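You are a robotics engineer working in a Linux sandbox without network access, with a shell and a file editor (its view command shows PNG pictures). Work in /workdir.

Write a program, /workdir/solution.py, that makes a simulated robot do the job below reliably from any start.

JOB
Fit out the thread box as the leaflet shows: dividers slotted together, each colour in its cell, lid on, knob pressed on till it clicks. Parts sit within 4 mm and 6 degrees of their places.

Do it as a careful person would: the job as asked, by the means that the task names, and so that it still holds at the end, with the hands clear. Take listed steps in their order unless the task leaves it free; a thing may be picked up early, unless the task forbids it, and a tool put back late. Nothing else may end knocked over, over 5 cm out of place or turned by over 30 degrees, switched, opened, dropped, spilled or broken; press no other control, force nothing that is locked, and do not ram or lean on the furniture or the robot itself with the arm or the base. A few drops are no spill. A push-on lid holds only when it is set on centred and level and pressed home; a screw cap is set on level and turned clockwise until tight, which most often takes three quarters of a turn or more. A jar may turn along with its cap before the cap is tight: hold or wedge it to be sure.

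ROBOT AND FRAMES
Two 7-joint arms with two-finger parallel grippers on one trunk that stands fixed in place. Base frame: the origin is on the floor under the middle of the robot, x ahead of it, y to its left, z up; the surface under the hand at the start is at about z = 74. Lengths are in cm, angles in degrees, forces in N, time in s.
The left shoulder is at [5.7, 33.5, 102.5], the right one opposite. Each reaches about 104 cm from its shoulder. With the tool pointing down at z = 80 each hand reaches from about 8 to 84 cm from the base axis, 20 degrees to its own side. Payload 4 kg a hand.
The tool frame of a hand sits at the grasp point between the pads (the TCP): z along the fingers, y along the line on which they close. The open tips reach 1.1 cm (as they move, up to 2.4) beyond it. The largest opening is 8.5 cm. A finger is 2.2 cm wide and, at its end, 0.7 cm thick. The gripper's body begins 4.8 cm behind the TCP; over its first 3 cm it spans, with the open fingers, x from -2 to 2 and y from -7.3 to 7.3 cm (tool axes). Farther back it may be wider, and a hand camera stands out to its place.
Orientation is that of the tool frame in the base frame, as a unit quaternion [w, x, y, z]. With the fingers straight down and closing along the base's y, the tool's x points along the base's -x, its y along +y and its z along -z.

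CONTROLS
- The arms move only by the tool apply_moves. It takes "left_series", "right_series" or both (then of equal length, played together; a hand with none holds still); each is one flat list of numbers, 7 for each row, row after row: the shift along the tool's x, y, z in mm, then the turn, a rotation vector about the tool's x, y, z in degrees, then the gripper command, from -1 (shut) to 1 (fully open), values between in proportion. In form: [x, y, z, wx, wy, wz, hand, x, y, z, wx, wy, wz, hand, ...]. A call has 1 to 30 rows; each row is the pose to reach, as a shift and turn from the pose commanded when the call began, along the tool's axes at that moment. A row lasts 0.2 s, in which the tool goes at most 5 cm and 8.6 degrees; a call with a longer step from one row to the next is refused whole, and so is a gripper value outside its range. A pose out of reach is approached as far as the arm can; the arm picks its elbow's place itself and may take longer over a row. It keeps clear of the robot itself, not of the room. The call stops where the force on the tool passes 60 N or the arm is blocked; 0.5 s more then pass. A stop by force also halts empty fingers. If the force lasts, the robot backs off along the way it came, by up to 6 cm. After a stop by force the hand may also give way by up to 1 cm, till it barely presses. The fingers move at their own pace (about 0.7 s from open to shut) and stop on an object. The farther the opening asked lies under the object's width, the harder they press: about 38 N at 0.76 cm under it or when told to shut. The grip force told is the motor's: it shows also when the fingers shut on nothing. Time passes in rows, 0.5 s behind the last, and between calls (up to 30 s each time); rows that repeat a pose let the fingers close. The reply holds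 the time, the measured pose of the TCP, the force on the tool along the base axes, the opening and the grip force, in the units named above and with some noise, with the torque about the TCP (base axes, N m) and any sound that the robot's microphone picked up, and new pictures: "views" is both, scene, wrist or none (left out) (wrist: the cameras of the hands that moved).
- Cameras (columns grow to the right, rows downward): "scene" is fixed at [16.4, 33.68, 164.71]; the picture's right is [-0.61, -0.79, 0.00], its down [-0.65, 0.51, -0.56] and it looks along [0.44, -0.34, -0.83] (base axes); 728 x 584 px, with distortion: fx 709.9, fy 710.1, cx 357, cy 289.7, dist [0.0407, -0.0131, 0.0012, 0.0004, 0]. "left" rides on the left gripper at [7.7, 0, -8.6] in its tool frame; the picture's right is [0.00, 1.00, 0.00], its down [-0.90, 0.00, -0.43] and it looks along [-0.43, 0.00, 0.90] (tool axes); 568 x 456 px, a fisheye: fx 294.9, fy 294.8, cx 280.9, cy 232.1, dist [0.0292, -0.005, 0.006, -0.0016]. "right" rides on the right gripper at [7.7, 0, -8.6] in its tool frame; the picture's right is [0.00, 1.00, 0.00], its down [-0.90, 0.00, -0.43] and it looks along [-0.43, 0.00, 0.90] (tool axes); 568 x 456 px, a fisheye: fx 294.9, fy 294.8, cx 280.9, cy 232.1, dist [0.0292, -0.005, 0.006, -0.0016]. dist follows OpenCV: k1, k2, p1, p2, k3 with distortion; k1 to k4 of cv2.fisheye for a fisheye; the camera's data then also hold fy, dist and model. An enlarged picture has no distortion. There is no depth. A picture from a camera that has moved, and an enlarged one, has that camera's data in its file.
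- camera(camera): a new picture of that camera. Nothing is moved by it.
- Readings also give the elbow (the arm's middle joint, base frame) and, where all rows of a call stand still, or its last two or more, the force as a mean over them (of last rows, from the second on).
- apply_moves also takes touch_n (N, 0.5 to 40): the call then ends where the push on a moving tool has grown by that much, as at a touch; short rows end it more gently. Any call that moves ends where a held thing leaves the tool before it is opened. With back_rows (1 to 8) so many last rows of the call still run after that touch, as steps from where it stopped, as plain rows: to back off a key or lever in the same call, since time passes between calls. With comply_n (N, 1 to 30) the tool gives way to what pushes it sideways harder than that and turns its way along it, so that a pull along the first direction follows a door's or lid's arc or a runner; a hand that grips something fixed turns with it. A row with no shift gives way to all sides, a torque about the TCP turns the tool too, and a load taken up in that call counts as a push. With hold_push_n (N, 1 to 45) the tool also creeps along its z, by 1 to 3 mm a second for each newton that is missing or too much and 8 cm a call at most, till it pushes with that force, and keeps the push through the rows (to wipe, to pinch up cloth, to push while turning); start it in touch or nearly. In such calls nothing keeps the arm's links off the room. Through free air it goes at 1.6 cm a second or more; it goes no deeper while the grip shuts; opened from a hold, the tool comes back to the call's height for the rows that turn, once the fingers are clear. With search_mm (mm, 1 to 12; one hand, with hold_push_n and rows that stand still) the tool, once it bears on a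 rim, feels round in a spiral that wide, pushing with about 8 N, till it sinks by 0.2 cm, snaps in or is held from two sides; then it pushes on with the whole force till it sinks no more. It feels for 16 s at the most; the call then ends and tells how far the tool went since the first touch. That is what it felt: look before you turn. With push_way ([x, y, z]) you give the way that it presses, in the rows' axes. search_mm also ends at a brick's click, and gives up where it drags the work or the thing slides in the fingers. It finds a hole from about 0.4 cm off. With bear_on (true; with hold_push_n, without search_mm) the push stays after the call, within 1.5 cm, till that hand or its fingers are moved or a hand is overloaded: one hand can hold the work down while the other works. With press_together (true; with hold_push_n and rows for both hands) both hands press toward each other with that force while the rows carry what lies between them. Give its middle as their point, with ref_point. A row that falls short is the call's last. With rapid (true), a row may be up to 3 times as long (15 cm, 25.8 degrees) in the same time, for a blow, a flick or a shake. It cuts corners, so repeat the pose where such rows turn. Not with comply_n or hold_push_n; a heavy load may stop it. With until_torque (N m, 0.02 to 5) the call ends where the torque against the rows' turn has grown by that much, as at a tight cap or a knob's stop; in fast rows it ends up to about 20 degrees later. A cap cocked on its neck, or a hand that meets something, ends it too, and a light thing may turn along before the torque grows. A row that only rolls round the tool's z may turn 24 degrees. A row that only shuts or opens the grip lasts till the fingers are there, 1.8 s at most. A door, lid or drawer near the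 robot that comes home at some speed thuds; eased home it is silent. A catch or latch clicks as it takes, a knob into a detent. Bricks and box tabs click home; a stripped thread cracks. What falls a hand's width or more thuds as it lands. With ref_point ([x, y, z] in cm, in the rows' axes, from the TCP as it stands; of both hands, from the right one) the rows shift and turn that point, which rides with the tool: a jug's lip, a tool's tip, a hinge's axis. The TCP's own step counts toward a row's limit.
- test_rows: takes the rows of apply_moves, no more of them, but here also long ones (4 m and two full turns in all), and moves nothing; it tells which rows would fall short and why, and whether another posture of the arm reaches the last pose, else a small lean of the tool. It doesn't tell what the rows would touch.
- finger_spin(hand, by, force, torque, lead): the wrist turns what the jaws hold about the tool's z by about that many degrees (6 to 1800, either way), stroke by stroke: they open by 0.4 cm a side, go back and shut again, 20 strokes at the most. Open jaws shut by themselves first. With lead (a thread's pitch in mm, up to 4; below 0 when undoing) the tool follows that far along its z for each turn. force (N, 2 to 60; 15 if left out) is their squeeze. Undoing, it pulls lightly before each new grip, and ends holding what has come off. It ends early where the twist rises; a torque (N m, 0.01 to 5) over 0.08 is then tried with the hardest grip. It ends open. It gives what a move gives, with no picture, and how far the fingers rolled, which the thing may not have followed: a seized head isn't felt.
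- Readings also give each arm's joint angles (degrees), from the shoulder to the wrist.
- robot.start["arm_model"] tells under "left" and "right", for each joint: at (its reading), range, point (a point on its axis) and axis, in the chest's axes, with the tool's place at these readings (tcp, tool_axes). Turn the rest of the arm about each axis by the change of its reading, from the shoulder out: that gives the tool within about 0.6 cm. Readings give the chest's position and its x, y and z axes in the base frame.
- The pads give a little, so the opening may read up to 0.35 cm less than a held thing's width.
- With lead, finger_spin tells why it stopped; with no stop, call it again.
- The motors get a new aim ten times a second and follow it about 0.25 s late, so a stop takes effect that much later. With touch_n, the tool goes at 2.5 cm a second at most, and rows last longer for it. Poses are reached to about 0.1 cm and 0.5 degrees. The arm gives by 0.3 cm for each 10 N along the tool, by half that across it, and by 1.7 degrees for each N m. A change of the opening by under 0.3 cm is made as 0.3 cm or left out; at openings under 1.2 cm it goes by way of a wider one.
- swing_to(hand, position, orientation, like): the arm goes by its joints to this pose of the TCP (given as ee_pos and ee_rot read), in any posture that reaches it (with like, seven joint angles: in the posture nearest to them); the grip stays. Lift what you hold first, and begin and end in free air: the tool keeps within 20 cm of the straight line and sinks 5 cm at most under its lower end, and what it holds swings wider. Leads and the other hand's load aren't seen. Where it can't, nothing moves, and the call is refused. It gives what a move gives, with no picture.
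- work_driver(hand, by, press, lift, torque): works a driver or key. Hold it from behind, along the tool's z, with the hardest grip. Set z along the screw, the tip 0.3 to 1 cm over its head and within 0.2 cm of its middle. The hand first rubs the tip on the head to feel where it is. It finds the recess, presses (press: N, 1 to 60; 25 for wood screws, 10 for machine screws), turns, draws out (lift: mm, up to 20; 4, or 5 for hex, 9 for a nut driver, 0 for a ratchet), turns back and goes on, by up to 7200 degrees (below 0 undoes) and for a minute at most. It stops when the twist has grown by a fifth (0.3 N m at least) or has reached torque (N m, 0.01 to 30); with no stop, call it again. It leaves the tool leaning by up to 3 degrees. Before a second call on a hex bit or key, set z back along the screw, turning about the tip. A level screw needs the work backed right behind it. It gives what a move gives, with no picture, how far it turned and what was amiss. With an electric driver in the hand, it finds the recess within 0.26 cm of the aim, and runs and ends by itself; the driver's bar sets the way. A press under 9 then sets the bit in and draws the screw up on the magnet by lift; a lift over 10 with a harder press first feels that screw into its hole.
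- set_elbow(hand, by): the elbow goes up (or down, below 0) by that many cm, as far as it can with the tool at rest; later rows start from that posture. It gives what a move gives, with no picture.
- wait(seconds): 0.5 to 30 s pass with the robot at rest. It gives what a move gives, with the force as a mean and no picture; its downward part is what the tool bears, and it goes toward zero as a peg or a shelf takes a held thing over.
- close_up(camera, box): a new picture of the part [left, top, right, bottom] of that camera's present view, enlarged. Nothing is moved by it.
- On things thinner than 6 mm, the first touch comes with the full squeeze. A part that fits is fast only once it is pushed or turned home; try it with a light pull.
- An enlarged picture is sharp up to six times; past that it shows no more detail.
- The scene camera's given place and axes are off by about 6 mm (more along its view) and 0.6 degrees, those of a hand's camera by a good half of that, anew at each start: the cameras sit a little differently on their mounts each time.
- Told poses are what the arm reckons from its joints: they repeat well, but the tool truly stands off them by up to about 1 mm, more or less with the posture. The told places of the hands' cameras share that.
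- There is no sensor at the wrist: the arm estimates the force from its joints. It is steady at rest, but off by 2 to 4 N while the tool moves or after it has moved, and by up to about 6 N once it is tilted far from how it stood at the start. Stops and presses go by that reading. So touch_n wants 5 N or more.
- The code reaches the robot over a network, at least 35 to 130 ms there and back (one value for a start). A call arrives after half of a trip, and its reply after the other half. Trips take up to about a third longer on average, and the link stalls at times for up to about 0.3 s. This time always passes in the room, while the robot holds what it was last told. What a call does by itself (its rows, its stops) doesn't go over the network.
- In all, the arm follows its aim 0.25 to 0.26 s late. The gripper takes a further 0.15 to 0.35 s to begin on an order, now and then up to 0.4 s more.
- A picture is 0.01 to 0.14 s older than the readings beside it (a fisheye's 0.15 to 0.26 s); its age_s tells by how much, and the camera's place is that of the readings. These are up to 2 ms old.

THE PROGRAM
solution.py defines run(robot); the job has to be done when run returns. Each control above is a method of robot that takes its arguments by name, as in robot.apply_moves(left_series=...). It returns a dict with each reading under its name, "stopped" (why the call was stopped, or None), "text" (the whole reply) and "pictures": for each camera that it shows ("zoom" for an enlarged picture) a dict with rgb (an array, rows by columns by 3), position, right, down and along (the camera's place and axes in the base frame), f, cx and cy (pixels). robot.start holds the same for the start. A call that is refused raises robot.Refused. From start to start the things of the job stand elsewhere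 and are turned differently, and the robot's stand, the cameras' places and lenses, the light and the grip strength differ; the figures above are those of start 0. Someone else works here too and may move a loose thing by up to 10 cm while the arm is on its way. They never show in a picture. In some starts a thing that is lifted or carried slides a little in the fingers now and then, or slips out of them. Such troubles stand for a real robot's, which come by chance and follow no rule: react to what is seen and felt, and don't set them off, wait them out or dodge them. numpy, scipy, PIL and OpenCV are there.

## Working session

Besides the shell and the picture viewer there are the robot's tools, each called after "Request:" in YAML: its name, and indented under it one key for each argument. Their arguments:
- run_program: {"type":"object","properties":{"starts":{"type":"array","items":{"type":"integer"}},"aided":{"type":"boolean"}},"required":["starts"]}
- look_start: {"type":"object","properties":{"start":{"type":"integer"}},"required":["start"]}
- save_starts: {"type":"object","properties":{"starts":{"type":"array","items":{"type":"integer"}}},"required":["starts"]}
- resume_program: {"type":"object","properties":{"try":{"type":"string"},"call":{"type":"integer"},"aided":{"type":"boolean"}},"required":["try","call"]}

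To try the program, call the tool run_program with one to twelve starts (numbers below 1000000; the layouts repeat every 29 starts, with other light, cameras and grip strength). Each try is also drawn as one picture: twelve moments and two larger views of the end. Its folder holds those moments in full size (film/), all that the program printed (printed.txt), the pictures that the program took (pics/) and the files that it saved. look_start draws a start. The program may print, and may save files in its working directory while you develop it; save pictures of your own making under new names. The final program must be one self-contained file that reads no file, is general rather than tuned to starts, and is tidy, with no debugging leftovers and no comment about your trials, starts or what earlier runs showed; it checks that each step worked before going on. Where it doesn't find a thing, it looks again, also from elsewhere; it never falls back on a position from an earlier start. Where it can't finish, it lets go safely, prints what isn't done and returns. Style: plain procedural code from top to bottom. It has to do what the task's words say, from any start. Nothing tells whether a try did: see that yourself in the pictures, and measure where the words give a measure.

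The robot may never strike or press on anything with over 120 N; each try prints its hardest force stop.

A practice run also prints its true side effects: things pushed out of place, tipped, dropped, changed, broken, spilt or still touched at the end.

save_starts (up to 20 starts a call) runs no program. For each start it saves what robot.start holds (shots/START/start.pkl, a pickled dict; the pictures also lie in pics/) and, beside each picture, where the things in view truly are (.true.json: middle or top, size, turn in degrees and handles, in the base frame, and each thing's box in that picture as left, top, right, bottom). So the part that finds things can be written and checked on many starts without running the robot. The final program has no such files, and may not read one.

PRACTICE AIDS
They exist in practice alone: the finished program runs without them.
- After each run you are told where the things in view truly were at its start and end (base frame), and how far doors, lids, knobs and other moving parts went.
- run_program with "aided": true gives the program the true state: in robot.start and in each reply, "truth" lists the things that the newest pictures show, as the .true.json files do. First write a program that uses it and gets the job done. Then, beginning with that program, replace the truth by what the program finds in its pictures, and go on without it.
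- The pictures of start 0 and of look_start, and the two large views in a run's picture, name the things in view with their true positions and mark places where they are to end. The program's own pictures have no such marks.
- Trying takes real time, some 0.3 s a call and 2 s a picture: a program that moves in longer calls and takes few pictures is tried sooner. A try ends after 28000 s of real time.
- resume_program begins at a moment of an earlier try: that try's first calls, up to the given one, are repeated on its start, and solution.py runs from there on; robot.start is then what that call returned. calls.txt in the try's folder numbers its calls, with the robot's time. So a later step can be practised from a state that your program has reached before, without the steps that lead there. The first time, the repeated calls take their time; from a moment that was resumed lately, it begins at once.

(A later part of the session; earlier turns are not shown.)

```bash
cd /workdir && cat src/g_look.py src/h_job.py
```

```text
# ---------------------------------------------------------------- getting about and looking

VIEWS = [((60, 12, 108), -80, 0), ((42, 10, 106), 0, 25), ((64, 8, 108), -20, 25),       # the left camera's place, yaw and pitch
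         ((70, 32, 108), 0, 25), ((46, 38, 108), 0, 25), ((58, 32, 108), 75, 15)]
ROUND_VIEWS = [(-19, 0, 25), (-5, 18, 25), (13, 10, 25), (13, -10, 25), (-5, -18, 25)]      # a camera's places round a spot
VIEW_SHIFTS = [(0, 0, 0), (-3, 4, -4), (3, -3, -3)]


def is_held(thing):
    return bool(state["load"]) and state["load"]["thing"] is thing


def aloft(hand, T):
    """T, shifted till the hand and its load pass over everything and keep off the wall."""
    points, load = hand_points(round(state["opening"][hand], 1)), state["load"]
    if load and load["hand"] == hand:
        points = np.vstack([points, carry(load["hold"], SHAPES[load["thing"]["kind"]]["edges"][:, :3])])
    tops = [heights(thing).max() for thing in state["things"].values() if not is_held(thing)]
    tops.append(TABLE + (7.2 if "lid" in state["things"] else 17))      # a lid that isn't known may lean on the box
    bounds = (-np.inf, state["wall"] + 1.5, max(tops) + 1.4)
    return shifted(T, np.maximum(bounds - carry(T, points).min(0), 0))


def forget(name):
    state["last_seen"][name] = place(state["things"].pop(name))


def holds(hand, width):
    return 0.45 * width < gap(hand) < width + 0.3 and state["reply"][hand + "_grasp_force"] > 3


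def expect_free(stopped):
    load = state["load"]
    if load and ("left the tool" in (state["reply"].get("stopped") or "") or not holds(load["hand"], load["width"])):
        state["load"] = None
        forget(load["name"])
        raise Setback(f"the {load['name']} slipped out of the fingers")
    if stopped:
        raise Setback(stopped)


def rise(hand):
    clear = aloft(hand, tool(hand))
    if clear[2, 3] > tool(hand)[2, 3] + 0.3:
        expect_free(move(hand, clear, step=1.5))


def travel(hand, goal):
    """Rise clear of everything and go to the pose goal, or to just above it in a posture that suits the way down."""
    rise(hand)
    high = aloft(hand, goal)
    if np.allclose(high, tool(hand), atol=[0.02, 0.02, 0.02, 0.3]) and high[2, 3] < goal[2, 3] + 0.1:
        return
    down = [shifted(high, -depth * Z) for depth in np.linspace(0, high[2, 3] - goal[2, 3], 4)]
    for _ in range(5):
        way = [aloft(hand, T) for T in way_to(hand, high, 4.0)] + [high]
        count = steer_elbow(hand, way + down)
        part = way[:min(count if count > len(way) else max(count - 2, 0), 30)]
        expect_free(part and send(hand, part))
        if count == len(way + down) and len(part) == len(way):
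            return
    like = posture(hand, high)[0]
    if like is None:
        raise Setback(f"the {hand} arm can't get where it should")
    expect_free(move(hand, shifted(tool(hand), 6 * Z)))
    expect_free(swing(hand, shifted(high, 6 * Z), like))
    expect_free(move(hand, high))


def open_wide(hand):
    rise(hand)
    if state["opening"][hand] < 8.5:
        set_opening(hand, 8.5)


def parking(hand):
    return frame((44, 31 * SIDE[hand], 102), aim(0))


def park():
    for hand in sorted(SIDE, key=lambda hand: tool(hand)[2, 3]):
        travel(hand, parking(hand))


def photo(hand, target=None, span=15):
    """A picture by the hand's camera; with a target, an enlarged one that spans so far round that."""
    lens = dict(state["lens"][hand], camera=tool(hand) @ LENS)
    if target is not None:
        half = span * lens["focal"] / np.linalg.norm(target - eye_of(lens))
        corners = np.clip(project(lens, target) + [-half, half], 0, lens["size"] - 1).astype(int)
        if np.ptp(corners, axis=0).min() > 60:
            return picture_from(call("close_up", camera=hand, box=corners.ravel().tolist())["pictures"]["zoom"], hand)
    return picture_from(call("camera", camera=hand)["pictures"][hand], hand)


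def watch_box(hand):
    """Take the idle hand out of the way, to where its camera sees the box and what is held over it from the side."""
    box = place(state["things"]["box"])
    pose = viewpoint(hand, box + (-20, 29 * SIDE[hand], 30), box + 8 * Z, alone=True)
    open_wide(hand)
    travel(hand, parking(hand) if pose is None else pose)


def look_from(eyes, target):
    """Pictures of the target from those of the eyes that the hand on its side can reach."""
    hand, pictures = near_hand(np.mean([target, *eyes], 0)), []
    watch_box(OTHER[hand])
    open_wide(hand)
    for eye in eyes:
        pose = viewpoint(hand, eye, target) if eye[0] < 82 else None
        if pose is not None:
            travel(hand, pose)
            pictures.append(photo(hand))
    return pictures


def near_hand(point):
    return "left" if point[1] > place(state["things"]["box"])[1] else "right"


def survey(shift):
    """Pictures of the whole table, by the hands that are free."""
    pictures = []
    park()
    for hand, side in SIDE.items():
        if not (state["load"] and state["load"]["hand"] == hand):
            open_wide(hand)
            for eye, yaw, pitch in VIEWS:
                R = aim(side * yaw, pitch)
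                travel(hand, frame(np.add(eye, shift) * (1, side, 1) - R @ LENS[:3, 3], R))
                pictures.append(photo(hand))
            travel(hand, parking(hand))
    return pictures


def contents():
    """The things in and on the box."""
    into_box = inverse(state["things"]["box"]["pose"])
    return {name: thing for name, thing in state["things"].items()
            if name != "box" and not is_held(thing) and abs(carry(into_box, place(thing))[:2]).max() < 8}


def lid_over_box():
    things = state["things"]
    return "lid" in things and abs(carry(inverse(things["box"]["pose"]), place(things["lid"]))[:2]).max() < 18


def base_name():
    """What shows where the box is: the box itself, or its lid once that covers it."""
    return "lid" if "lid" in state["done"] else "box"


def move_box(pose):
    """Note a new pose of the base; the box and all that it holds go along."""
    change = pose @ inverse(state["things"][base_name()]["pose"])
    for thing in [state["things"]["box"], *contents().values()]:
        thing["pose"] = change @ thing["pose"]


def refit(name, pictures, play=None, free=()):
    """Bring what is known of a thing's pose up to date; False if the pictures don't show it there."""
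    thing = state["things"][name]
    others = [other for other in state["things"].values() if other is not thing]
    trial = best_fit(dict(thing, play=thing["play"] if play is None else play), pictures, others, (0.7, 0.25, 0, 0), free)
    if evidence(trial, pictures, others) < 0.8 * CLEAR[thing["kind"]]:
        return False
    settle(trial)
    if name == base_name():
        move_box(trial["pose"])
    thing.update(trial)
    return True


def confirm(name, pictures):
    """See where a thing has ended: in its place, if the pictures bear that out about as well as any pose near it."""
    thing, others = state["things"][name], [other for key, other in state["things"].items() if key != name]
    there = dict(thing, pose=nearest_pose(places_of(name), thing["pose"]), play=RESTING / 4)
    fit([there], pictures, others, (0.2, 0, 0))
    found = refit(name, pictures, UPRIGHT)
    if evidence(there, pictures, others) < max(0.8 * CLEAR[thing["kind"]], found * evidence(thing, pictures, others) - 0.06):
        return found
    thing.update(there, play=RESTING)
    return True


def find_box_again(pictures):
    """Look for a box that has been shifted."""
    things, base = state["things"], base_name()
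    state["things"] = {}
    search([base], pictures, *AREA, [TABLE + 2 * (base == "lid")])
    found, state["things"] = state["things"].get(base), things
    if not found:
        raise Setback("the box is not to be seen")
    move_box(nearest_pose([found["pose"] @ frame(R=turn(Z * spin)) for spin in range(0, 360, 90)], things[base]["pose"]))


def first_look(pictures):
    things = state["things"]
    calibrate(pictures)
    if "box" not in things:
        raise Setback("the box is not to be seen")
    search(NAMES, pictures, *AREA, GROUNDS)
    map_ground(pictures)
    racked = [things[name]["pose"] for name in DIVIDERS if name in things and stands(things[name])]
    state["rails"] = [solid for T in racked for solid in placed([RAILS], frame(T[:3, 3], turn(Z * heading(T[:3, 0]))))]
    for pair in (DIVIDERS[:2], DIVIDERS[2:]):
        if all(name in things for name in pair):
            things.update(zip(pair, sorted((things[name] for name in pair), key=lambda thing: place(thing)[0])))


def recheck(names, pictures):
    """Forget those of these things that the pictures don't show, and take up again the steps that have come undone."""
    for name in names:
        if not (confirm if name in state["done"] else refit)(name, pictures):
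            forget(name)
        if name in state["done"] and not (name in state["things"] and in_place(name)):
            state["done"].remove(name)


def look_round(spot, shift=(0, 0, 0)):
    """Pictures of the table round a spot, from all sides."""
    middle = np.append(spot[:2], TABLE + 2)
    return look_from([np.minimum(middle + eye + shift, (80, np.inf, np.inf)) for eye in ROUND_VIEWS], middle)


def take_stock(shift):
    """Survey the table: check the things that are known and look for the others, first where they were last."""
    things, pictures, base = state["things"], survey(shift), base_name()
    if "box" not in things:
        return first_look(pictures)
    if not refit(base, pictures):
        find_box_again(pictures)
    if state["load"]:
        return
    recheck([name for name in not_done() if name in things], pictures)
    if "lid" in things and not lid_over_box():
        recheck([name for name in state["done"] if name in THREAD], pictures)
    state["contents_checked"] = False
    for name, spot in state["last_seen"].items():
        near = name not in things and look_round(spot, shift)
        if near:
            search([name], near, spot[:2] - 14, spot[:2] + 14, floors_at(spot, 14), [[False, True]])
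    for middle in [place(things[name]) for name in TOPS if name in things]:
        search(NAMES, pictures, middle[:2] - 12, middle[:2] + 12, floors_at(middle)[2:])
    search(NAMES, pictures, *AREA, GROUNDS)


def find_front():
    """Turn the box's frame so that its front is the side with the label."""
    box = state["things"]["box"]
    options = [dict(box, pose=box["pose"] @ frame(R=turn(Z * half))) for half in (0, 180)]
    pictures = []
    for aside in (0, 8, -8):
        for option in options:
            eye, label = carry(option["pose"], [(aside, -25, 24), (0, -9.5, 1)])
            pictures += look_from([eye], label) if eye[0] < 82 else []
        front, back = (max(label_marks(pictures, option), default=0.45) for option in options)
        if abs(front - back) > 0.3:
            box["pose"], state["front_known"] = options[int(back > front)]["pose"], True
            return
    raise Setback("the box's label is not to be seen")


def inspect(name):
    """Make out how a small or tumbled thing lies, from close by on several sides."""
    things = state["things"]
    pose, middle = things[name]["pose"], place(things[name])
    eyes = [middle + turn(Z * bearing) @ (8, 0, 21) for bearing in (60, 180, 300)]
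    pictures = look_from(eyes, middle) if kind_of(name) in ("reel", "knob") else look_round(middle)
    if len(pictures) > 1:
        del things[name]
        floors = [floor for floor in floors_at(middle, 3) if -0.5 < middle[2] - floor < 4]
        search([name], pictures, middle[:2] - 5, middle[:2] + 5, floors, [[True]], [pose])
    if name not in things:
        raise Setback(f"the {name} is no longer where it was")


# ---------------------------------------------------------------- the job

IN_HAND = np.array([0.4, 0.05, 0.4, 1, 8, 1])            # play of a held thing, along the tool's axes
TOUCH = {"divider": 14, "reel": 8, "lid": 10, "knob": 7}     # force at which a thing counts as set down
MOST_SETBACKS = 8
THREADING = [(0.08, 4.9, 6), (0.08, 3.4, 6), (0.45, 3.4, 6), (0.45, 2.9, 0), (0.35, 2.5, 0)]   # along, up and tilt


def lower(hand, goal, touch):
    """Go down to the pose goal till something is touched; how far above it the hand has stopped."""
    move(hand, goal, step=0.45, touch_n=touch)
    expect_free(None)
    return tool(hand)[2, 3] - goal[2, 3]


def make_plan(name, aside=False):
    """How to carry the thing on, or just aside; None if neither hand can."""
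    thing = state["things"][name]
    hand = near_hand(place(thing))
    for hand in (hand, OTHER[hand]):
        watch_box(OTHER[hand])
        plans = []
        for goals in next_places(name, hand, aside):
            plans.append(plan_carry(hand, thing, goals))
            if plans[-1]["cost"] < 6:
                break
        plan = min(plans, key=lambda plan: plan["cost"])
        if np.isfinite(plan["cost"]):
            return dict(plan, name=name, final=ready(thing) and not aside, by_edges=lies_flat(thing))
    return None


def draw_out(name):
    """Press the shut fingertips on a divider that no grip can take, and draw it into the open."""
    thing = state["things"][name]
    hand, outline = near_hand(place(thing)), carry(thing["pose"], SHAPES["divider"]["edges"][::4, :3])
    watch_box(OTHER[hand])
    cost, options = pose_costs(hand, thing, 0), []
    for way in (4 * turn(Z * (heading(thing["pose"][:3, 0]) + quarter)) @ X for quarter in range(0, 360, 90)):
        room = np.array([distance_to(obstacles_to(thing), outline + share * way) for share in np.arange(1, 7) / 6])
        hindrance = 20 * max(-room.min() - 0.15, 0) - np.minimum(room[-1], 3).mean() + 0.05 * way[0]
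        for along, yaw, pitch in grid((-5, 0, 5), range(0, 360, 30), (0, 20)):
            T = grip_at(carry(thing["pose"], along * X) + 0.8 * Z, aim(yaw, pitch), 0)
            options.append((hindrance + cost(T, 0) + cost(shifted(T, way), 0) + 0.1 * abs(along), T, way))
    total, T, way = min(options, key=lambda option: option[0])
    if np.isfinite(total):
        rise(hand)
        set_opening(hand, 0)
        travel(hand, T)
        lower(hand, shifted(T, -2 * Z), 6)
        send(hand, way_to(hand, shifted(tool(hand), way), 0.5), hold_push_n=7, push_way=(-T[2, :3]).tolist(), touch_n=18)
        rise(hand)


def plan_to_make_room(name):
    """How to carry aside a loose thing that is in the way of this one."""
    things = state["things"]
    outline = carry(things[name]["pose"], SHAPES[kind_of(name)]["edges"][:, :3])
    loose = [other for other in not_done() if other in things and other not in (name, "lid") and not lies_flat(things[other])]
    for distance, other in sorted((distance_to(solids_of([things[other]]), outline).min(), other) for other in loose):
        plan = distance < 5 and make_plan(other, aside=True)
        if plan:
            return plan
    if name in DIVIDERS:
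        draw_out(name)
    forget(name)
    raise Setback(f"no hand can get at the {name}")


def grip_pose(plan, above=0.0):
    T = plan["thing"]["pose"] @ plan["grip"]
    return shifted(T, above * (-T[:3, 2] if plan["by_edges"] else upward(plan["thing"])))


def close_in(plan):
    """Bring the open hand over the thing, looking at it twice on the way; at a divider on edge, from one side."""
    hand, name, thing = plan["hand"], plan["name"], plan["thing"]
    on_edge, normal = name in DIVIDERS and not plan["by_edges"], thing["pose"][:3, 1]
    aside = on_edge * normal * np.sign(normal @ (state["shoulder"][hand] - place(thing) if stands(thing) else Z))
    travel(hand, shifted(grip_pose(plan), 9 * aside))
    found = refit(name, [photo(hand)])
    if found and on_edge:
        travel(hand, shifted(grip_pose(plan), 4.5 * aside))
    elif found:
        found = lower(hand, grip_pose(plan, 2.4), 8) < 0.4
    if not (found and refit(name, [photo(hand)])):
        raise Setback(f"the {name} is no longer where it was")
    if on_edge:
        travel(hand, shifted(grip_pose(plan, 2.2), -2.2 * Z))


def take(name, aside=False):
    if name == "knob" or not stands(state["things"][name]):
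        inspect(name)
    plan = make_plan(name, aside) or plan_to_make_room(name)
    hand, name, by_edges = plan["hand"], plan["name"], plan["by_edges"]
    rise(hand)
    set_opening(hand, plan["opening"])
    close_in(plan)
    sink = 0.3 * (by_edges or name == "lid")
    if lower(hand, grip_pose(plan, 2.2), 8) > 0.4 or lower(hand, grip_pose(plan, -sink), 8) > sink + 0.25:
        state["shunned"].append(grip_pose(plan))
        raise Setback(f"the fingers met something at the {name}")
    set_opening(hand, abs(plan["hold"][1, 1:3]) @ (0.4, 3.6) - 0.3 if by_edges else 0)      # card is held only lightly by its edges
    if not holds(hand, plan["width"]):
        set_opening(hand, plan["opening"])
        raise Setback(f"the fingers missed the {name}")
    state["load"] = dict(plan, origin=plan["thing"]["pose"])
    rise(hand)


def both_views(hand, base):
    """Pictures by the working hand and by the watching one, whose camera is matched to the other's on the base."""
    target = (place(state["things"][base]) + tool(hand)[:3, 3]) / 2
    pictures = [photo(hand), photo(OTHER[hand], target)]
    expect_free(None)
    if not refit(base, pictures, free=[OTHER[hand]]):
        raise Setback(f"the {base} is no longer where it was")
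    return pictures


def refit_hold(pictures):
    """See how the load sits between the fingers now."""
    load = state["load"]
    thing, T = load["thing"], tool(load["hand"])
    others = [other for other in state["things"].values() if other is not thing]
    trial = best_fit(dict(thing, play=IN_HAND, axes=T[:3, :3]), pictures, others, (0.7, 0.4, 0.2, 0, 0))
    if evidence(trial, pictures, others) > 0.6 * CLEAR[thing["kind"]]:
        thing["pose"], load["hold"] = trial["pose"], inverse(T) @ trial["pose"]


def end_pose(choose):
    """The tool pose that puts the load where it is to go: chosen anew, or turned as little as need be."""
    load = state["load"]
    hand, thing = load["hand"], load["thing"]
    goals = places_of(load["name"]) if load["final"] else load["goals"]
    cost, goal = best_goal(pose_costs(hand, thing, load["width"]), load["hold"], goals, tool(hand)) if choose else (np.inf, None)
    if np.isinf(cost):
        least = min(np.linalg.norm(goal[:3, 3] - place(thing)) for goal in goals)
        goal = nearest_pose([goal for goal in goals if np.linalg.norm(goal[:3, 3] - place(thing)) < least + 1], thing["pose"])
    return goal @ inverse(load["hold"])


def hand_over():
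    """Pass a divider that is held by its edges to the other hand, which takes it by its faces."""
    load = state["load"]
    holder, taker, thing = load["hand"], OTHER[load["hand"]], load["thing"]
    travel(taker, parking(taker))
    set_opening(taker, 3)
    travel(holder, end_pose(True))
    grips = [(cost + reach_cost(taker, T, alone=True), T) for T, _, _, cost in face_grips(thing["pose"]) if cost == 0]
    hold = inverse(min(grips, key=lambda option: option[0])[1]) @ thing["pose"]
    travel(taker, shifted(thing["pose"] @ inverse(hold) @ frame(-10 * Z), 6 * tool(holder)[:3, 2]))
    refit_hold([photo(holder), photo(taker)])
    grip = thing["pose"] @ inverse(hold)
    expect_free(move(taker, grip @ frame(-4 * Z), step=2) or move(taker, grip, step=0.45, touch_n=8))
    set_opening(taker, 0)
    if not holds(taker, WIDTH["divider"]):
        set_opening(taker, 3)
        move(taker, grip @ frame(-10 * Z), step=2)
        raise Setback(f"the {taker} hand missed the {load['name']}")
    load.update(hand=taker, hold=hold, width=WIDTH["divider"], by_edges=False, goals=spare_places(thing, [180 * (tilt_of(thing) > 90)]))
    load.update(origin=load["goals"][0], final=any(posture(taker, goal @ inverse(hold))[1] < 5 for goal in places_of(load["name"])))
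    set_opening(holder, 5.5)
    expect_free(move(holder, tool(holder) @ frame(-12 * Z), step=2))


def thread_in(hand, end):
    """Put a divider in one end first: that end finds its guide and the wall, and then the other end has room."""
    goal = end @ state["load"]["hold"]
    levels = [frame(goal[:3, 3], turn(Z * (heading(goal[:3, 0]) + half))) for half in (0, 180)]
    ways = [[level @ frame((along, 0, up), turn(Y * tilt)) @ inverse(level) @ end for along, up, tilt in THREADING] for level in levels]
    way = min(ways, key=lambda way: posture(hand, way[0])[1])
    if lower(hand, way[0], 8) > 0.4:
        return False
    poses = [frame(a[:3, 3] + share * (b - a)[:3, 3], turn(share * turn_vector(b[:3, :3] @ a[:3, :3].T)) @ a[:3, :3])
             for a, b in zip(way, way[1:]) for share in np.arange(1, 7) / 6]
    if send(hand, poses, touch_n=TOUCH["divider"]):
        return False
    return lower(hand, shifted(way[-1], -(THREADING[-1][1] + 0.1) * Z), TOUCH["divider"]) < 1.6


def set_down(hand, end):
    """Lower the load till it stands; False if it is held up on the way."""
    load = state["load"]
    if load["final"] and load["name"] in DIVIDERS:
        return thread_in(hand, end)
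    entry = shifted(end, Z * (ENTRY if load["final"] and load["name"] != "knob" else 1.5))
    return lower(hand, entry, 8) < 0.4 and lower(hand, shifted(end, -0.15 * Z), TOUCH[load["thing"]["kind"]]) < 0.5


def press_home(hand, name):
    """Press a divider down with the shut fingertips, and feel by their height that it is seated."""
    move(hand, shifted(tool(hand), 3.2 * Z), step=1)
    set_opening(hand, 0)
    top = place(state["things"]["box"])[2] + 5.6
    tips = carry(tool(hand), grid((-1.1, 1.1), [0], [tip_reach(0)]))
    seated = shifted(tool(hand), (top - tips[:, 2].min()) * Z)
    for depth in (0.4, 0.9):
        if lower(hand, shifted(seated, -depth * Z), 38) < depth + 0.15:
            return
    raise Setback(f"the {name} does not go right down")


def put():
    """Set the load down, aiming by both cameras, and check where it has ended."""
    load = state["load"]
    hand, name, thing = load["hand"], load["name"], load["thing"]
    watch_box(OTHER[hand])
    state["heard"] = ""
    for attempt in range(5):
        travel(hand, end_pose(True))
        refit_hold(both_views(hand, base_name()) if load["final"] else [photo(hand), photo(OTHER[hand], place(thing))])
        end = end_pose(False)
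        near = np.allclose(end[:3, :3], tool(hand)[:3, :3], atol=0.2) and np.allclose(end[:2, 3], tool(hand)[:2, 3], atol=2.5)
        if near and set_down(hand, end):
            break
        state["shunned"] += [end] * (attempt > 1)
    else:
        raise Setback(f"the {name} does not go down into its place")
    state["load"] = None
    set_opening(hand, gap(hand) + (3 if name == "lid" else 1.1))
    if load["final"] and name in DIVIDERS:
        press_home(hand, name)
    rise(hand)
    if not load["final"]:
        found = refit(name, [photo(hand), photo(OTHER[hand], place(thing))], LOOSE)
    elif name == "lid":
        found = both_views(hand, "lid")
    else:
        found = confirm(name, both_views(hand, base_name()))
    if not found:
        raise Setback(f"the {name} is not where it was set down")


def check_contents():
    """Look into the full box from two sides before it is shut."""
    middle = place(state["things"]["box"]) + 6 * Z
    pictures = look_from([middle + (-7, 7, 22), middle + (-7, -5, 22)], middle)
    if not (pictures and refit("box", pictures)):
        raise Setback("the box is no longer where it was")
    recheck(THREAD, pictures)
    state["contents_checked"] = THREAD.keys() <= set(state["done"])


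def press_knob():
    """Press on the knob with the shut fingers till it clicks."""
    top, options = carry(state["things"]["knob"]["pose"], 1.03 * Z), []
    for hand, yaw, pitch in itertools.product(SIDE, SPINS, range(-25, 26, 5)):
        R = aim(yaw, pitch)
        T = grip_at(top + R @ (0.9 * np.sign(pitch), 0, 0), R, 0)
        options.append((reach_cost(hand, T) + (pitch / 10) ** 2 + 0.2 * np.linalg.norm((T - tool(hand))[:3, 0]), hand, T))
    _, hand, T = min(options, key=lambda option: option[0])
    watch_box(OTHER[hand])
    rise(hand)
    set_opening(hand, 0)
    travel(hand, T)
    lower(hand, shifted(T, -0.3 * Z), 6)
    for force in (27, 34):
        if "snap" not in state["heard"]:
            send(hand, [tool(hand)] * 10, hold_push_n=force, push_way=(-T[2, :3]).tolist())
    move(hand, shifted(tool(hand), 5 * Z), step=1)
    open_wide(hand)
    if not (confirm("knob", both_views(hand, "lid")) and in_place("knob") and "snap" in state["heard"]):
        raise Setback("the knob has not clicked on")


def next_step():
    """Do the next thing that the leaflet asks for."""
    name = not_done()[0]
    if state["load"] and state["load"]["by_edges"]:
        hand_over()
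    elif state["load"]:
        put()
    elif not state["front_known"]:
        find_front()
    elif name != "knob" and lid_over_box() and not in_place("lid"):
        state["contents_checked"] = False
        take("lid", aside=True)
    elif name not in state["things"]:
        raise Setback(f"the {name} is not to be seen")
    elif in_place(name):
        if name == "knob":
            press_knob()
        state["done"].append(name)
    elif name == "lid" and not state["contents_checked"]:
        check_contents()
    else:
        take(name)


def put_back():
    """Set a load that can't be placed down again where it came from."""
    if state["load"]:
        state["load"].update(final=False, goals=[state["load"]["origin"]])
        put()


def let_go():
    """Lower a load that is still held till it touches, and open the fingers."""
    if state["load"]:
        hand = state["load"]["hand"]
        move(hand, shifted(tool(hand), (TABLE - heights(state["load"]["thing"]).min()) * Z), step=0.45, touch_n=7)
        state["load"] = None
        set_opening(hand, gap(hand) + 1.1)


def work(look_anew=True):
    """Go through the leaflet's steps; after a setback, look at everything anew."""
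    setbacks = 0
    for _ in range(150):
        if setbacks > MOST_SETBACKS or not not_done():
            return
        try:
            if look_anew:
                take_stock(VIEW_SHIFTS[setbacks % len(VIEW_SHIFTS)])
            look_anew = False
            next_step()
        except (Setback, state["robot"].Refused) as setback:
            print(f"Setback: {setback}.")
            setbacks, look_anew = setbacks + 1, True


def finish():
    for step in (put_back, let_go, park):
        with contextlib.suppress(Setback, state["robot"].Refused):
            step()
    print("Not done: " + ", ".join(not_done()) + "." if not_done() else "The thread box is fitted out.")


def run(robot):
    start_state(robot)
    for hand in SIDE:
        swing(hand, parking(hand), posture(hand, parking(hand))[0])
    work()
    finish()
```

```bash
cd /workdir && cat src/c_shapes.py src/d_vision.py
```

```text
# ---------------------------------------------------------------- shapes
# A solid is (pose, half sizes, is_drum); an edge sample is a point followed by the edge's direction.

def block(middle, half):
    return frame(middle), np.array(half, float), False


def drum(radius, low, high):
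    return frame((0, 0, (low + high) / 2)), np.array([radius, radius, (high - low) / 2]), True


def link(a, b, half_width, half_thickness):
    a, b = np.array(a, float), np.array(b, float)
    along = unit(b - a)
    axes = np.stack([X, np.cross(along, X), along], 1)
    return frame((a + b) / 2, axes), np.array([half_width, half_thickness, np.linalg.norm(b - a) / 2 + 0.6]), False


def placed(solids, T):
    return [(T @ pose, half, is_drum) for pose, half, is_drum in solids]


def all_round(solid):
    return [copy for quarter in range(4) for copy in placed([solid], frame(R=turn(Z * 90 * quarter)))]


def line(a, b, spacing=0.4):
    a, b = np.array(a, float), np.array(b, float)
    count = max(1, round(np.linalg.norm(b - a) / spacing))
    shares = (np.arange(count)[:, None] + 0.5) / count
    return np.hstack([a + shares * (b - a), np.tile(unit(b - a), (count, 1))])


def path(corners, spacing=0.4):
    return np.vstack([line(a, b, spacing) for a, b in zip(corners, corners[1:])])


def oblong(x, y, z, spacing=0.6):
    return path([(x, y, z), (-x, y, z), (-x, -y, z), (x, -y, z), (x, y, z)], spacing)


def circle(radius, z, count=32):
    a = np.linspace(0, 2 * np.pi, count, endpoint=False)
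    return np.stack([radius * np.cos(a), radius * np.sin(a), z + 0 * a, -np.sin(a), np.cos(a), 0 * a], 1)


def mirrored(edges, *axes):
    for axis in axes:
        edges = np.vstack([edges, edges * np.tile(1 - 2 * axis, 2)])
    return edges


def guide_edges():
    ribs = [path([(7.9, 2.7 + s * 0.65, 5.45), (7.3, 2.7 + s * 0.65, 5.45), (7.3, 2.7 + s * 0.65, 2.2)], 0.3) for s in (1, -1)]
    slots = [line((7.3, 2.7 + s * 0.24, 4.8), (7.3, 2.7 + s * 0.24, 2.2), 0.3) for s in (1, -1)]
    return mirrored(np.vstack(ribs + slots), X, Y)


def slot_edges():
    corners = [(2.15, 1.8), (2.46, 1.3), (2.46, 0), (2.94, 0), (2.94, 1.3), (3.25, 1.8)]
    return mirrored(path([(x, 0.2, z) for x, z in corners], 0.25), X, Y)


def divider_edges():
    rim = np.vstack([line((0, 0.2, 1.8), (2.1, 0.2, 1.8), 0.5), line((3.3, 0.2, 1.8), (7.5, 0.2, 1.8), 0.5),
                     line((0, 0.2, -1.8), (2.1, 0.2, -1.8), 0.5), line((3.3, 0.2, -1.8), (7.5, 0.2, -1.8), 0.5),
                     line((7.8, 0.2, -1.5), (7.8, 0.2, 1.5), 0.25)])
    ends = mirrored(line((7.75, -0.2, 1.6), (7.75, 0.2, 1.6), 0.1), X, Z)
    backs = line((2.3, 0.2, -1.8), (3.1, 0.2, -1.8), 0.2)
    return np.vstack([mirrored(np.vstack([rim, backs]), X, Y), ends, slot_edges()])


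# The box and the lid have their origin under the middle, the other things in it.
# "barrels" are round sides, whose outline depends on where they are seen from.
SHAPES = {
    "box": dict(
        solids=[block((0, 0, 1), (9.5, 9.5, 1))] + all_round(block((8.12, 0, 3.6), (0.22, 8.34, 1.6)))
        + all_round(block((8, 0, 5.4), (0.1, 8.1, 0.2))),
        edges=np.vstack([oblong(7.9, 7.9, 5.6), oblong(8.34, 8.34, 5.2), oblong(7.9, 7.9, 2.03), oblong(8.36, 8.36, 2.03),
                         oblong(9.5, 9.5, 2), guide_edges()]),
        barrels=[]),
    "lid": dict(
        solids=all_round(block((8.8, 0, 3.2), (0.2, 9, 3.2))) + all_round(block((8.3, 0, 6.3), (0.7, 9, 0.12)))
        + [drum(0.9, 6.3, 6.5), drum(0.25, 6.5, 7.2)],
        edges=np.vstack([oblong(9, 9, 6.44), oblong(7.6, 7.6, 6.44), oblong(9, 9, 0), circle(0.9, 6.5)]),
        barrels=[]),
    "divider": dict(solids=[block((0, 0, 0), (7.8, 0.2, 1.8))], edges=divider_edges(), barrels=[]),
    "reel": dict(
        solids=[drum(1.6, -2.9, 2.9), drum(1.75, 2.6, 2.85), drum(1.75, -2.85, -2.6)],
        edges=mirrored(np.vstack([circle(1.42, 2.9, 40), circle(1.73, 2.8, 24), circle(1.67, 2.6, 24)]), Z),
        barrels=[(1.6, -2.4, 2.4)]),
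    "knob": dict(
        solids=[drum(1.13, -0.12, 1.03), drum(0.65, -1.1, -0.12)],
        edges=np.vstack([circle(1.14, 1.02), circle(1.16, -0.1), circle(0.65, -1.1, 16), circle(0.22, -1.1, 12)]),
        barrels=[(1.2, 0.0, 0.9), (0.65, -1.05, -0.15)]),
}
RAILS = block((0, 0, -1.3), (6.25, 0.62, 0.5))      # the rack's pair of rails round a divider's foot


def solids_of(things):
    return [solid for thing in things for solid in placed(SHAPES[thing["kind"]]["solids"], thing["pose"])]


def bulk_of(things):
    """Their solids, with what lies under the lid's window."""
    things = list(things)
    return solids_of(things) + [solid for thing in things if thing["kind"] == "lid"
                                for solid in placed([block((0, 0, 3.2), (8.6, 8.6, 3.2))], thing["pose"])]


def edges_of(thing, eye):
    """Edge samples of a thing in the base frame, for a camera at eye."""
    shape, pose = SHAPES[thing["kind"]], thing["pose"]
    eye = carry(inverse(pose), eye)
    if thing["kind"] == "divider" and abs(unit(eye)[1]) < 0.11:      # edge on, only its flutes show
        return shape["edges"][:0]
    parts = [shape["edges"]]
    for radius, low, high in shape["barrels"]:
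        spread = np.arccos(min(radius / np.hypot(eye[0], eye[1]), 1))
        for a in np.arctan2(eye[1], eye[0]) + np.array([spread, -spread]):
            foot = radius * np.array([np.cos(a), np.sin(a), 0])
            parts.append(line(foot + low * Z, foot + high * Z, 0.25))
    edges = np.vstack(parts)
    return np.hstack([carry(pose, edges[:, :3]), edges[:, 3:] @ pose[:3, :3].T])


def tip_reach(opening):
    """How far the fingertips stand beyond the TCP."""
    return 0.94 * np.sqrt(5.7 ** 2 - (opening / 2 - 0.5) ** 2) - 2.93


def finger_solids(opening):
    tip, half = tip_reach(opening), opening / 2
    solids = [block((0, 0, -6), (2, 3, 1.3))]
    for s in (1, -1):
        solids += [block((0, s * (half + 0.35), tip - 1.88), (1.1, 0.35, 1.88)),
                   block((0, s * (half + 1.05), tip - 2.6), (0.73, 0.35, 1.95)),
                   link((0, s * 1.3, -8), (0, s * (half + 0.8), tip - 4.8), 2.0, 0.7),
                   link((0, s * (half + 1), tip - 4.9), (0, s * (half + 2.7), tip - 5.1), 0.75, 0.6),
                   link((0, s * (half + 2.7), tip - 5.1), (0, s * (6.1 + 0.08 * opening), -6.6 - 0.28 * opening), 0.75, 0.65)]
    return solids


def hand_solids(opening):
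    return finger_solids(opening) + [drum(4.1, -16, -7), drum(4.3, -34, -16), block((-4.4, 0, -10.4), (1.3, 2, 2.2)),
                                     block((8.2, 0, -10.4), (1.9, 1.5, 1.3)), block((5.7, 0, -15), (2.4, 4.8, 2.8))]


@functools.lru_cache(None)
def hand_points(opening):
    """Points on the hand's surface, in the tool frame."""
    found = []
    for pose, half, is_drum in hand_solids(opening):
        points = grid(*(np.linspace(-h, h, int(2 * h / np.clip(half.max() / 3, 0.6, 2)) + 2) for h in half))
        points = points[(abs(points) > half - 1e-6).any(1)]
        if is_drum:
            points[:, :2] = unit(points[:, :2]) * abs(points[:, :2]).max(1, keepdims=True)
        found.append(carry(pose, points))
    return np.vstack(found)


def in_solids(solids, points):
    """The points in each solid's own frame, with the solids' half sizes and which of them are drums."""
    poses, halves, drums = (np.array(column) for column in zip(*solids))
    return (points - poses[:, None, :3, 3]) @ poses[:, :3, :3], halves[:, None], drums


def distance_to(solids, points):
    """Signed distance from each point to the nearest solid."""
    out, halves, drums = in_solids(solids, points)
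    out = abs(out)
    out[drums, :, 0], out[drums, :, 1] = np.hypot(out[drums, :, 0], out[drums, :, 1]), -9
    out -= halves
    return (np.linalg.norm(np.maximum(out, 0), axis=-1) + np.minimum(out.max(-1), 0)).min(0)


def hidden(solids, eye, points, margin):
    """Which points the solids, grown by margin, hide from the eye."""
    start, halves, drums = in_solids(solids, points)
    way, halves = in_solids(solids, eye[None])[0] - start, halves + margin
    with np.errstate(all="ignore"):
        near, far = -halves / abs(way) - start / way, halves / abs(way) - start / way
        a, d = start[drums, :, :2], way[drums, :, :2]
        dd, ad = (d * d).sum(-1), (a * d).sum(-1)
        root = np.sqrt(ad ** 2 - dd * ((a * a).sum(-1) - halves[drums, :, 0] ** 2))
        near[drums, :, :2], far[drums, :, :2] = ((-ad - root) / dd)[..., None], ((root - ad) / dd)[..., None]
        return (np.maximum(near.max(-1), 0) < np.minimum(far.min(-1), 1)).any(0)


# ---------------------------------------------------------------- pictures

def edge_field(rgb):
    """Per pixel, a complex number: twice the direction across the edge there, and how clear that is (0 to 1)."""
    logs = np.log(cv2.GaussianBlur(rgb, (0, 0), 0.8) + 15)
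    slope = ((cv2.Sobel(logs, -1, 1, 0) + 1j * cv2.Sobel(logs, -1, 0, 1)) ** 2).sum(-1) / 64
    return slope / (abs(slope) + cv2.GaussianBlur(abs(slope), (0, 0), 2.5) + 0.035 ** 2)


def lens_of(data):
    return dict(focal=np.array([data["f"], data.get("fy", data["f"])]), middle=np.array([data["cx"], data["cy"]]),
                bend=data.get("dist"), size=np.array(data["rgb"].shape[1::-1]))


def picture_from(data, hand):
    """A hand camera's picture, with the camera's pose and what the hands hid when it was taken."""
    rgb = data["rgb"].astype(np.float32)
    told = frame(carry(tool(hand), LENS[:3, 3]), np.stack([data["right"], data["down"], data["along"]], 1))
    hands = placed(finger_solids(gap(hand)), tool(hand)) + placed(hand_solids(gap(OTHER[hand])), tool(OTHER[hand]))
    return dict(lens_of(data), hand=hand, told=told, camera=told @ state["mount"][hand], hands=hands, rgb=rgb, field=edge_field(rgb))


def eye_of(picture):
    return picture["camera"][:3, 3]


def project(picture, points):
    points = carry(inverse(picture["camera"]), points)
    off = np.linalg.norm(points[..., :2], axis=-1, keepdims=True) + 1e-9
    angle = np.minimum(np.arctan2(off, points[..., 2:]), 1.3)
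    bent = np.tan(angle) if picture["bend"] is None else angle * np.polyval([*picture["bend"][::-1], 1], angle ** 2)
    return points[..., :2] * bent / off * picture["focal"] + picture["middle"]


def sample(image, pixels):
    spots = pixels.astype(np.float32).reshape(len(pixels), -1, 2)
    values = cv2.remap(image, spots, None, cv2.INTER_LINEAR, borderMode=cv2.BORDER_REPLICATE)
    return values.reshape(pixels.shape[:-1] + image.shape[2:])


def in_view(picture, points):
    pixels = project(picture, points)
    ahead = unit(points - eye_of(picture)) @ picture["camera"][:3, 2] > 0.52
    return ahead & (pixels > 4).all(-1) & (pixels < picture["size"] - 5).all(-1)


def seen(picture, points, solids=()):
    """Which points the picture shows, given the hands in front of it and these solids."""
    shown = in_view(picture, points)
    for blockers, margin in ((picture["hands"], 0.2), (solids, -0.04)):
        if len(blockers) and shown.any():
            shown[shown] = ~hidden(blockers, eye_of(picture), points[shown], margin)
    return shown


def seen_edges(picture, thing, others):
    edges = edges_of(thing, eye_of(picture))
    near = [other for other in others if other is not thing and np.linalg.norm(place(other) - place(thing)) < 22]
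    return edges[seen(picture, edges[:, :3], solids_of([thing] + near))]


def across(picture, edges):
    """Pixel places of edge samples, and the unit normals of the edges there."""
    pixels = project(picture, edges[..., :3])
    along = unit(project(picture, edges[..., :3] + 0.02 * edges[..., 3:]) - pixels)
    return pixels, np.stack([-along[..., 1], along[..., 0]], -1)


def agreement(picture, pixels, normals):
    """How clearly the picture shows edges with these normals at these pixels (-1 to 1)."""
    column, row = np.moveaxis(np.clip(np.rint(pixels), 0, picture["size"] - 1).astype(int), -1, 0)
    return (picture["field"][row, column] * (normals[..., 0] - 1j * normals[..., 1]) ** 2).real


def best_shift(picture, pixels, normals, reach):
    """The shift of all these edge samples together, by up to reach pixels, that suits the picture best."""
    steps = np.arange(-round(reach), round(reach) + 1)
    shifts = grid(steps, steps)
    merit = agreement(picture, pixels + shifts[:, None], normals).mean(1)
    return shifts[np.argmax(merit * (1 - 0.15 * (shifts ** 2).sum(1) / (reach + 1) ** 2))]


def nearest_edges(picture, pixels, normals, reach):
    """For each sample: the offset along its normal to the likeliest edge, and how clear that edge is (0 to 1)."""
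    offsets = np.arange(-reach - 1.5, reach + 1.6, 0.5)
    spots = pixels[:, None] + offsets[:, None] * normals[:, None]
    along = np.stack([normals[:, 1], -normals[:, 0]], -1)[:, None]
    colours = sum(sample(picture["rgb"], spots + k * along) for k in (-1.5, -0.5, 0.5, 1.5)) / 4
    slope = np.linalg.norm(colours[:, 3:] + colours[:, 2:-1] - colours[:, 1:-2] - colours[:, :-3], axis=-1) / 2
    offsets = offsets[:-3] + 0.75
    contrast = slope / (colours.mean((1, 2))[:, None] + 40)
    peak = (slope[:, 1:-1] >= slope[:, :-2]) & (slope[:, 1:-1] > slope[:, 2:])
    merit = peak * np.sqrt(contrast[:, 1:-1]) * np.exp(-(offsets[1:-1] / reach) ** 2)
    rows, best = np.arange(len(pixels)), merit.argmax(1) + 1
    before, at, after = slope[rows, best - 1], slope[rows, best], slope[rows, best + 1]
    fine = np.clip(0.25 * (after - before) / (2 * at - before - after + 1e-6), -0.25, 0.25)
    clear = contrast[rows, best] ** 2
    return offsets[best] + fine, peak.any(1) * clear / (clear + 0.06 ** 2)


# ---------------------------------------------------------------- fitting things to pictures
# A thing is a dict: its kind, its pose, and how far that pose may be off ("play": three shifts and
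# three turns, along the base's axes or along the thing's "axes").

def place(thing):
    return thing["pose"][:3, 3]


def edge_equations(picture, thing, others, search):
    """Edge points of a thing, how each moves across its edge per cm (pixels), its offset (pixels) and its weight."""
    edges = seen_edges(picture, thing, others)
    if len(edges) < 12:
        return None
    points, (pixels, normals) = edges[:, :3], across(picture, edges)
    scale = picture["focal"][0] / np.linalg.norm(points.mean(0) - eye_of(picture))
    shift = best_shift(picture, pixels, normals, search * scale) if search else np.zeros(2)
    offsets, weights = nearest_edges(picture, pixels + shift, normals, round(np.clip(0.14 * scale, 2, 4)))
    weights *= 0.2 + np.clip(agreement(picture, pixels + shift + offsets[:, None] * normals, normals), 0, 1)
    slopes = np.stack([((project(picture, points + 0.01 * axis) - pixels) * normals).sum(1) / 0.01 for axis in (X, Y, Z)], 1)
    return points, slopes, offsets + normals @ shift, weights


def levers(points, slopes, origin, axes):
    return np.hstack([slopes @ axes, np.radians(np.cross(points - origin, slopes)) @ axes])


def fit(things, pictures, others=(), searches=(0.5, 0, 0), free=()):
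    """Adjust the things' poses, and the cameras of the hands named as free, till edges and pictures agree."""
    first, cameras = [thing["pose"] for thing in things], [picture["camera"] for picture in pictures]
    play = np.concatenate([thing["play"] for thing in things] + [MOUNT_PLAY * (1 if hand in free else 1e-5) for hand in SIDE])
    total, column = np.zeros((len(things) + 2, 6)), dict(zip(SIDE, (-2, -1)))
    for search in searches:
        rows, offsets, weights = [], [], []
        for picture, (i, thing) in itertools.product(pictures, enumerate(things)):
            found = edge_equations(picture, thing, [*things, *others], search)
            if found:
                camera, row = picture["camera"], np.zeros((len(found[0]), *total.shape))
                row[:, i] = levers(*found[:2], place(thing), thing.get("axes", np.eye(3)))
                row[:, column[picture["hand"]]] = -levers(*found[:2], camera[:3, 3], camera[:3, :3])
                rows.append(row.reshape(len(row), -1) * play)
                offsets.append(found[2])
                weights.append(found[3])
        if not rows:
            return
        rows, offsets, weights = np.vstack(rows), np.concatenate(offsets), np.concatenate(weights)
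        step = np.zeros(len(play))
        for width in (8, 3, 1.5, 1) if search else (1.5, 1, 0.7):
            weighed = rows.T * (0.5 * weights / (1 + ((offsets - rows @ step) / width) ** 2))
            step = np.linalg.solve(weighed @ rows + np.eye(len(play)), weighed @ offsets - total.ravel() / play)
        total += (step * play).reshape(-1, 6)
        for thing, pose, change in zip(things, first, total):
            axes = thing.get("axes", np.eye(3))
            thing["pose"] = frame(pose[:3, 3] + axes @ change[:3], turn(axes @ change[3:]) @ pose[:3, :3])
        for picture, camera in zip(pictures, cameras):
            picture["camera"] = nudged(camera, total[column[picture["hand"]]])


def evidence(thing, pictures, others=()):
    """How well the pictures show the thing's edges where they should be: about 0 for nothing, 0.5 for a clear sight."""
    marks = [agreement(picture, *across(picture, seen_edges(picture, thing, others))) for picture in pictures]
    marks = np.concatenate(marks)
    return marks.sum() / (len(marks) + 20)


def best_fit(thing, pictures, others, searches, free=()):
    """A fitted copy of the thing; a divider is also tried shifted along its length, where little else would draw it."""
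    trials = [dict(thing, pose=thing["pose"] @ frame(along * X)) for along in (0, -1.3, 1.3, -2.6, 2.6)]
    trials = trials if thing["kind"] == "divider" else trials[:1]
    for trial in trials:
        fit([trial], pictures, others, searches, free)
    return max(trials, key=lambda trial: evidence(trial, pictures, others) + 0.02 * (trial is trials[0]))


def plane_field(pictures, low, high, z, step):
    """The edges that the pictures agree on in a level plane, as in edge_field; rows run along y, columns along x."""
    xs, ys = (np.arange(a + 1.5 * step, b, 4 * step) for a, b in zip(low, high))
    points = grid(ys, xs, [z])[:, [1, 0, 2]]
    total, count = 0, 0.6
    for picture in pictures:
        steep = np.clip(unit(eye_of(picture) - points)[:, 2] - 0.5, 0, 0.4) / 0.4
        layers = np.column_stack([project(picture, points), steep * seen(picture, points)])
        layers = cv2.resize(layers.reshape(len(ys), len(xs), 3).astype(np.float32), None, fx=4, fy=4)
        total = total + layers[..., 2] * edge_field(sample(picture["rgb"], layers[..., :2]))
        count = count + layers[..., 2]
    return total / count


def scan(pictures, low, high, z, outline, yaws, step=0.15, blur=1.0):
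    """Where a flat outline shows in a level plane: a list of (x, y, yaw), the best first."""
    field = plane_field(pictures, low, high, z, step)
    layers = [cv2.GaussianBlur(part.astype(np.float32), (0, 0), blur) for part in (field.real, field.imag)]
    half = int(np.linalg.norm(outline[:, :2], axis=1).max() / step) + 2
    merits = []
    for yaw in yaws:
        R = turn(Z * yaw)
        (column, row, _), along = np.rint(R @ outline[:, :3].T / step).astype(int) + half, R @ outline[:, 3:].T
        kernel = np.zeros((2 * half + 1,) * 2, np.complex64)
        np.add.at(kernel, (row, column), -(along[0] + 1j * along[1]) ** 2 / len(outline))
        merits.append(sum(cv2.filter2D(layer, -1, np.ascontiguousarray(part), borderType=cv2.BORDER_CONSTANT)
                          for layer, part in zip(layers, (kernel.real, kernel.imag))))
    merit, which = np.max(merits, 0), np.argmax(merits, 0)
    rows, columns = np.nonzero((merit == cv2.dilate(merit, np.ones((round(2 / step),) * 2))) & (merit > 0.07))
    peaks = sorted(zip(-merit[rows, columns], rows, columns))
    return [(low[0] + column * step, low[1] + row * step, yaws[which[row, column]]) for _, row, column in peaks]
```

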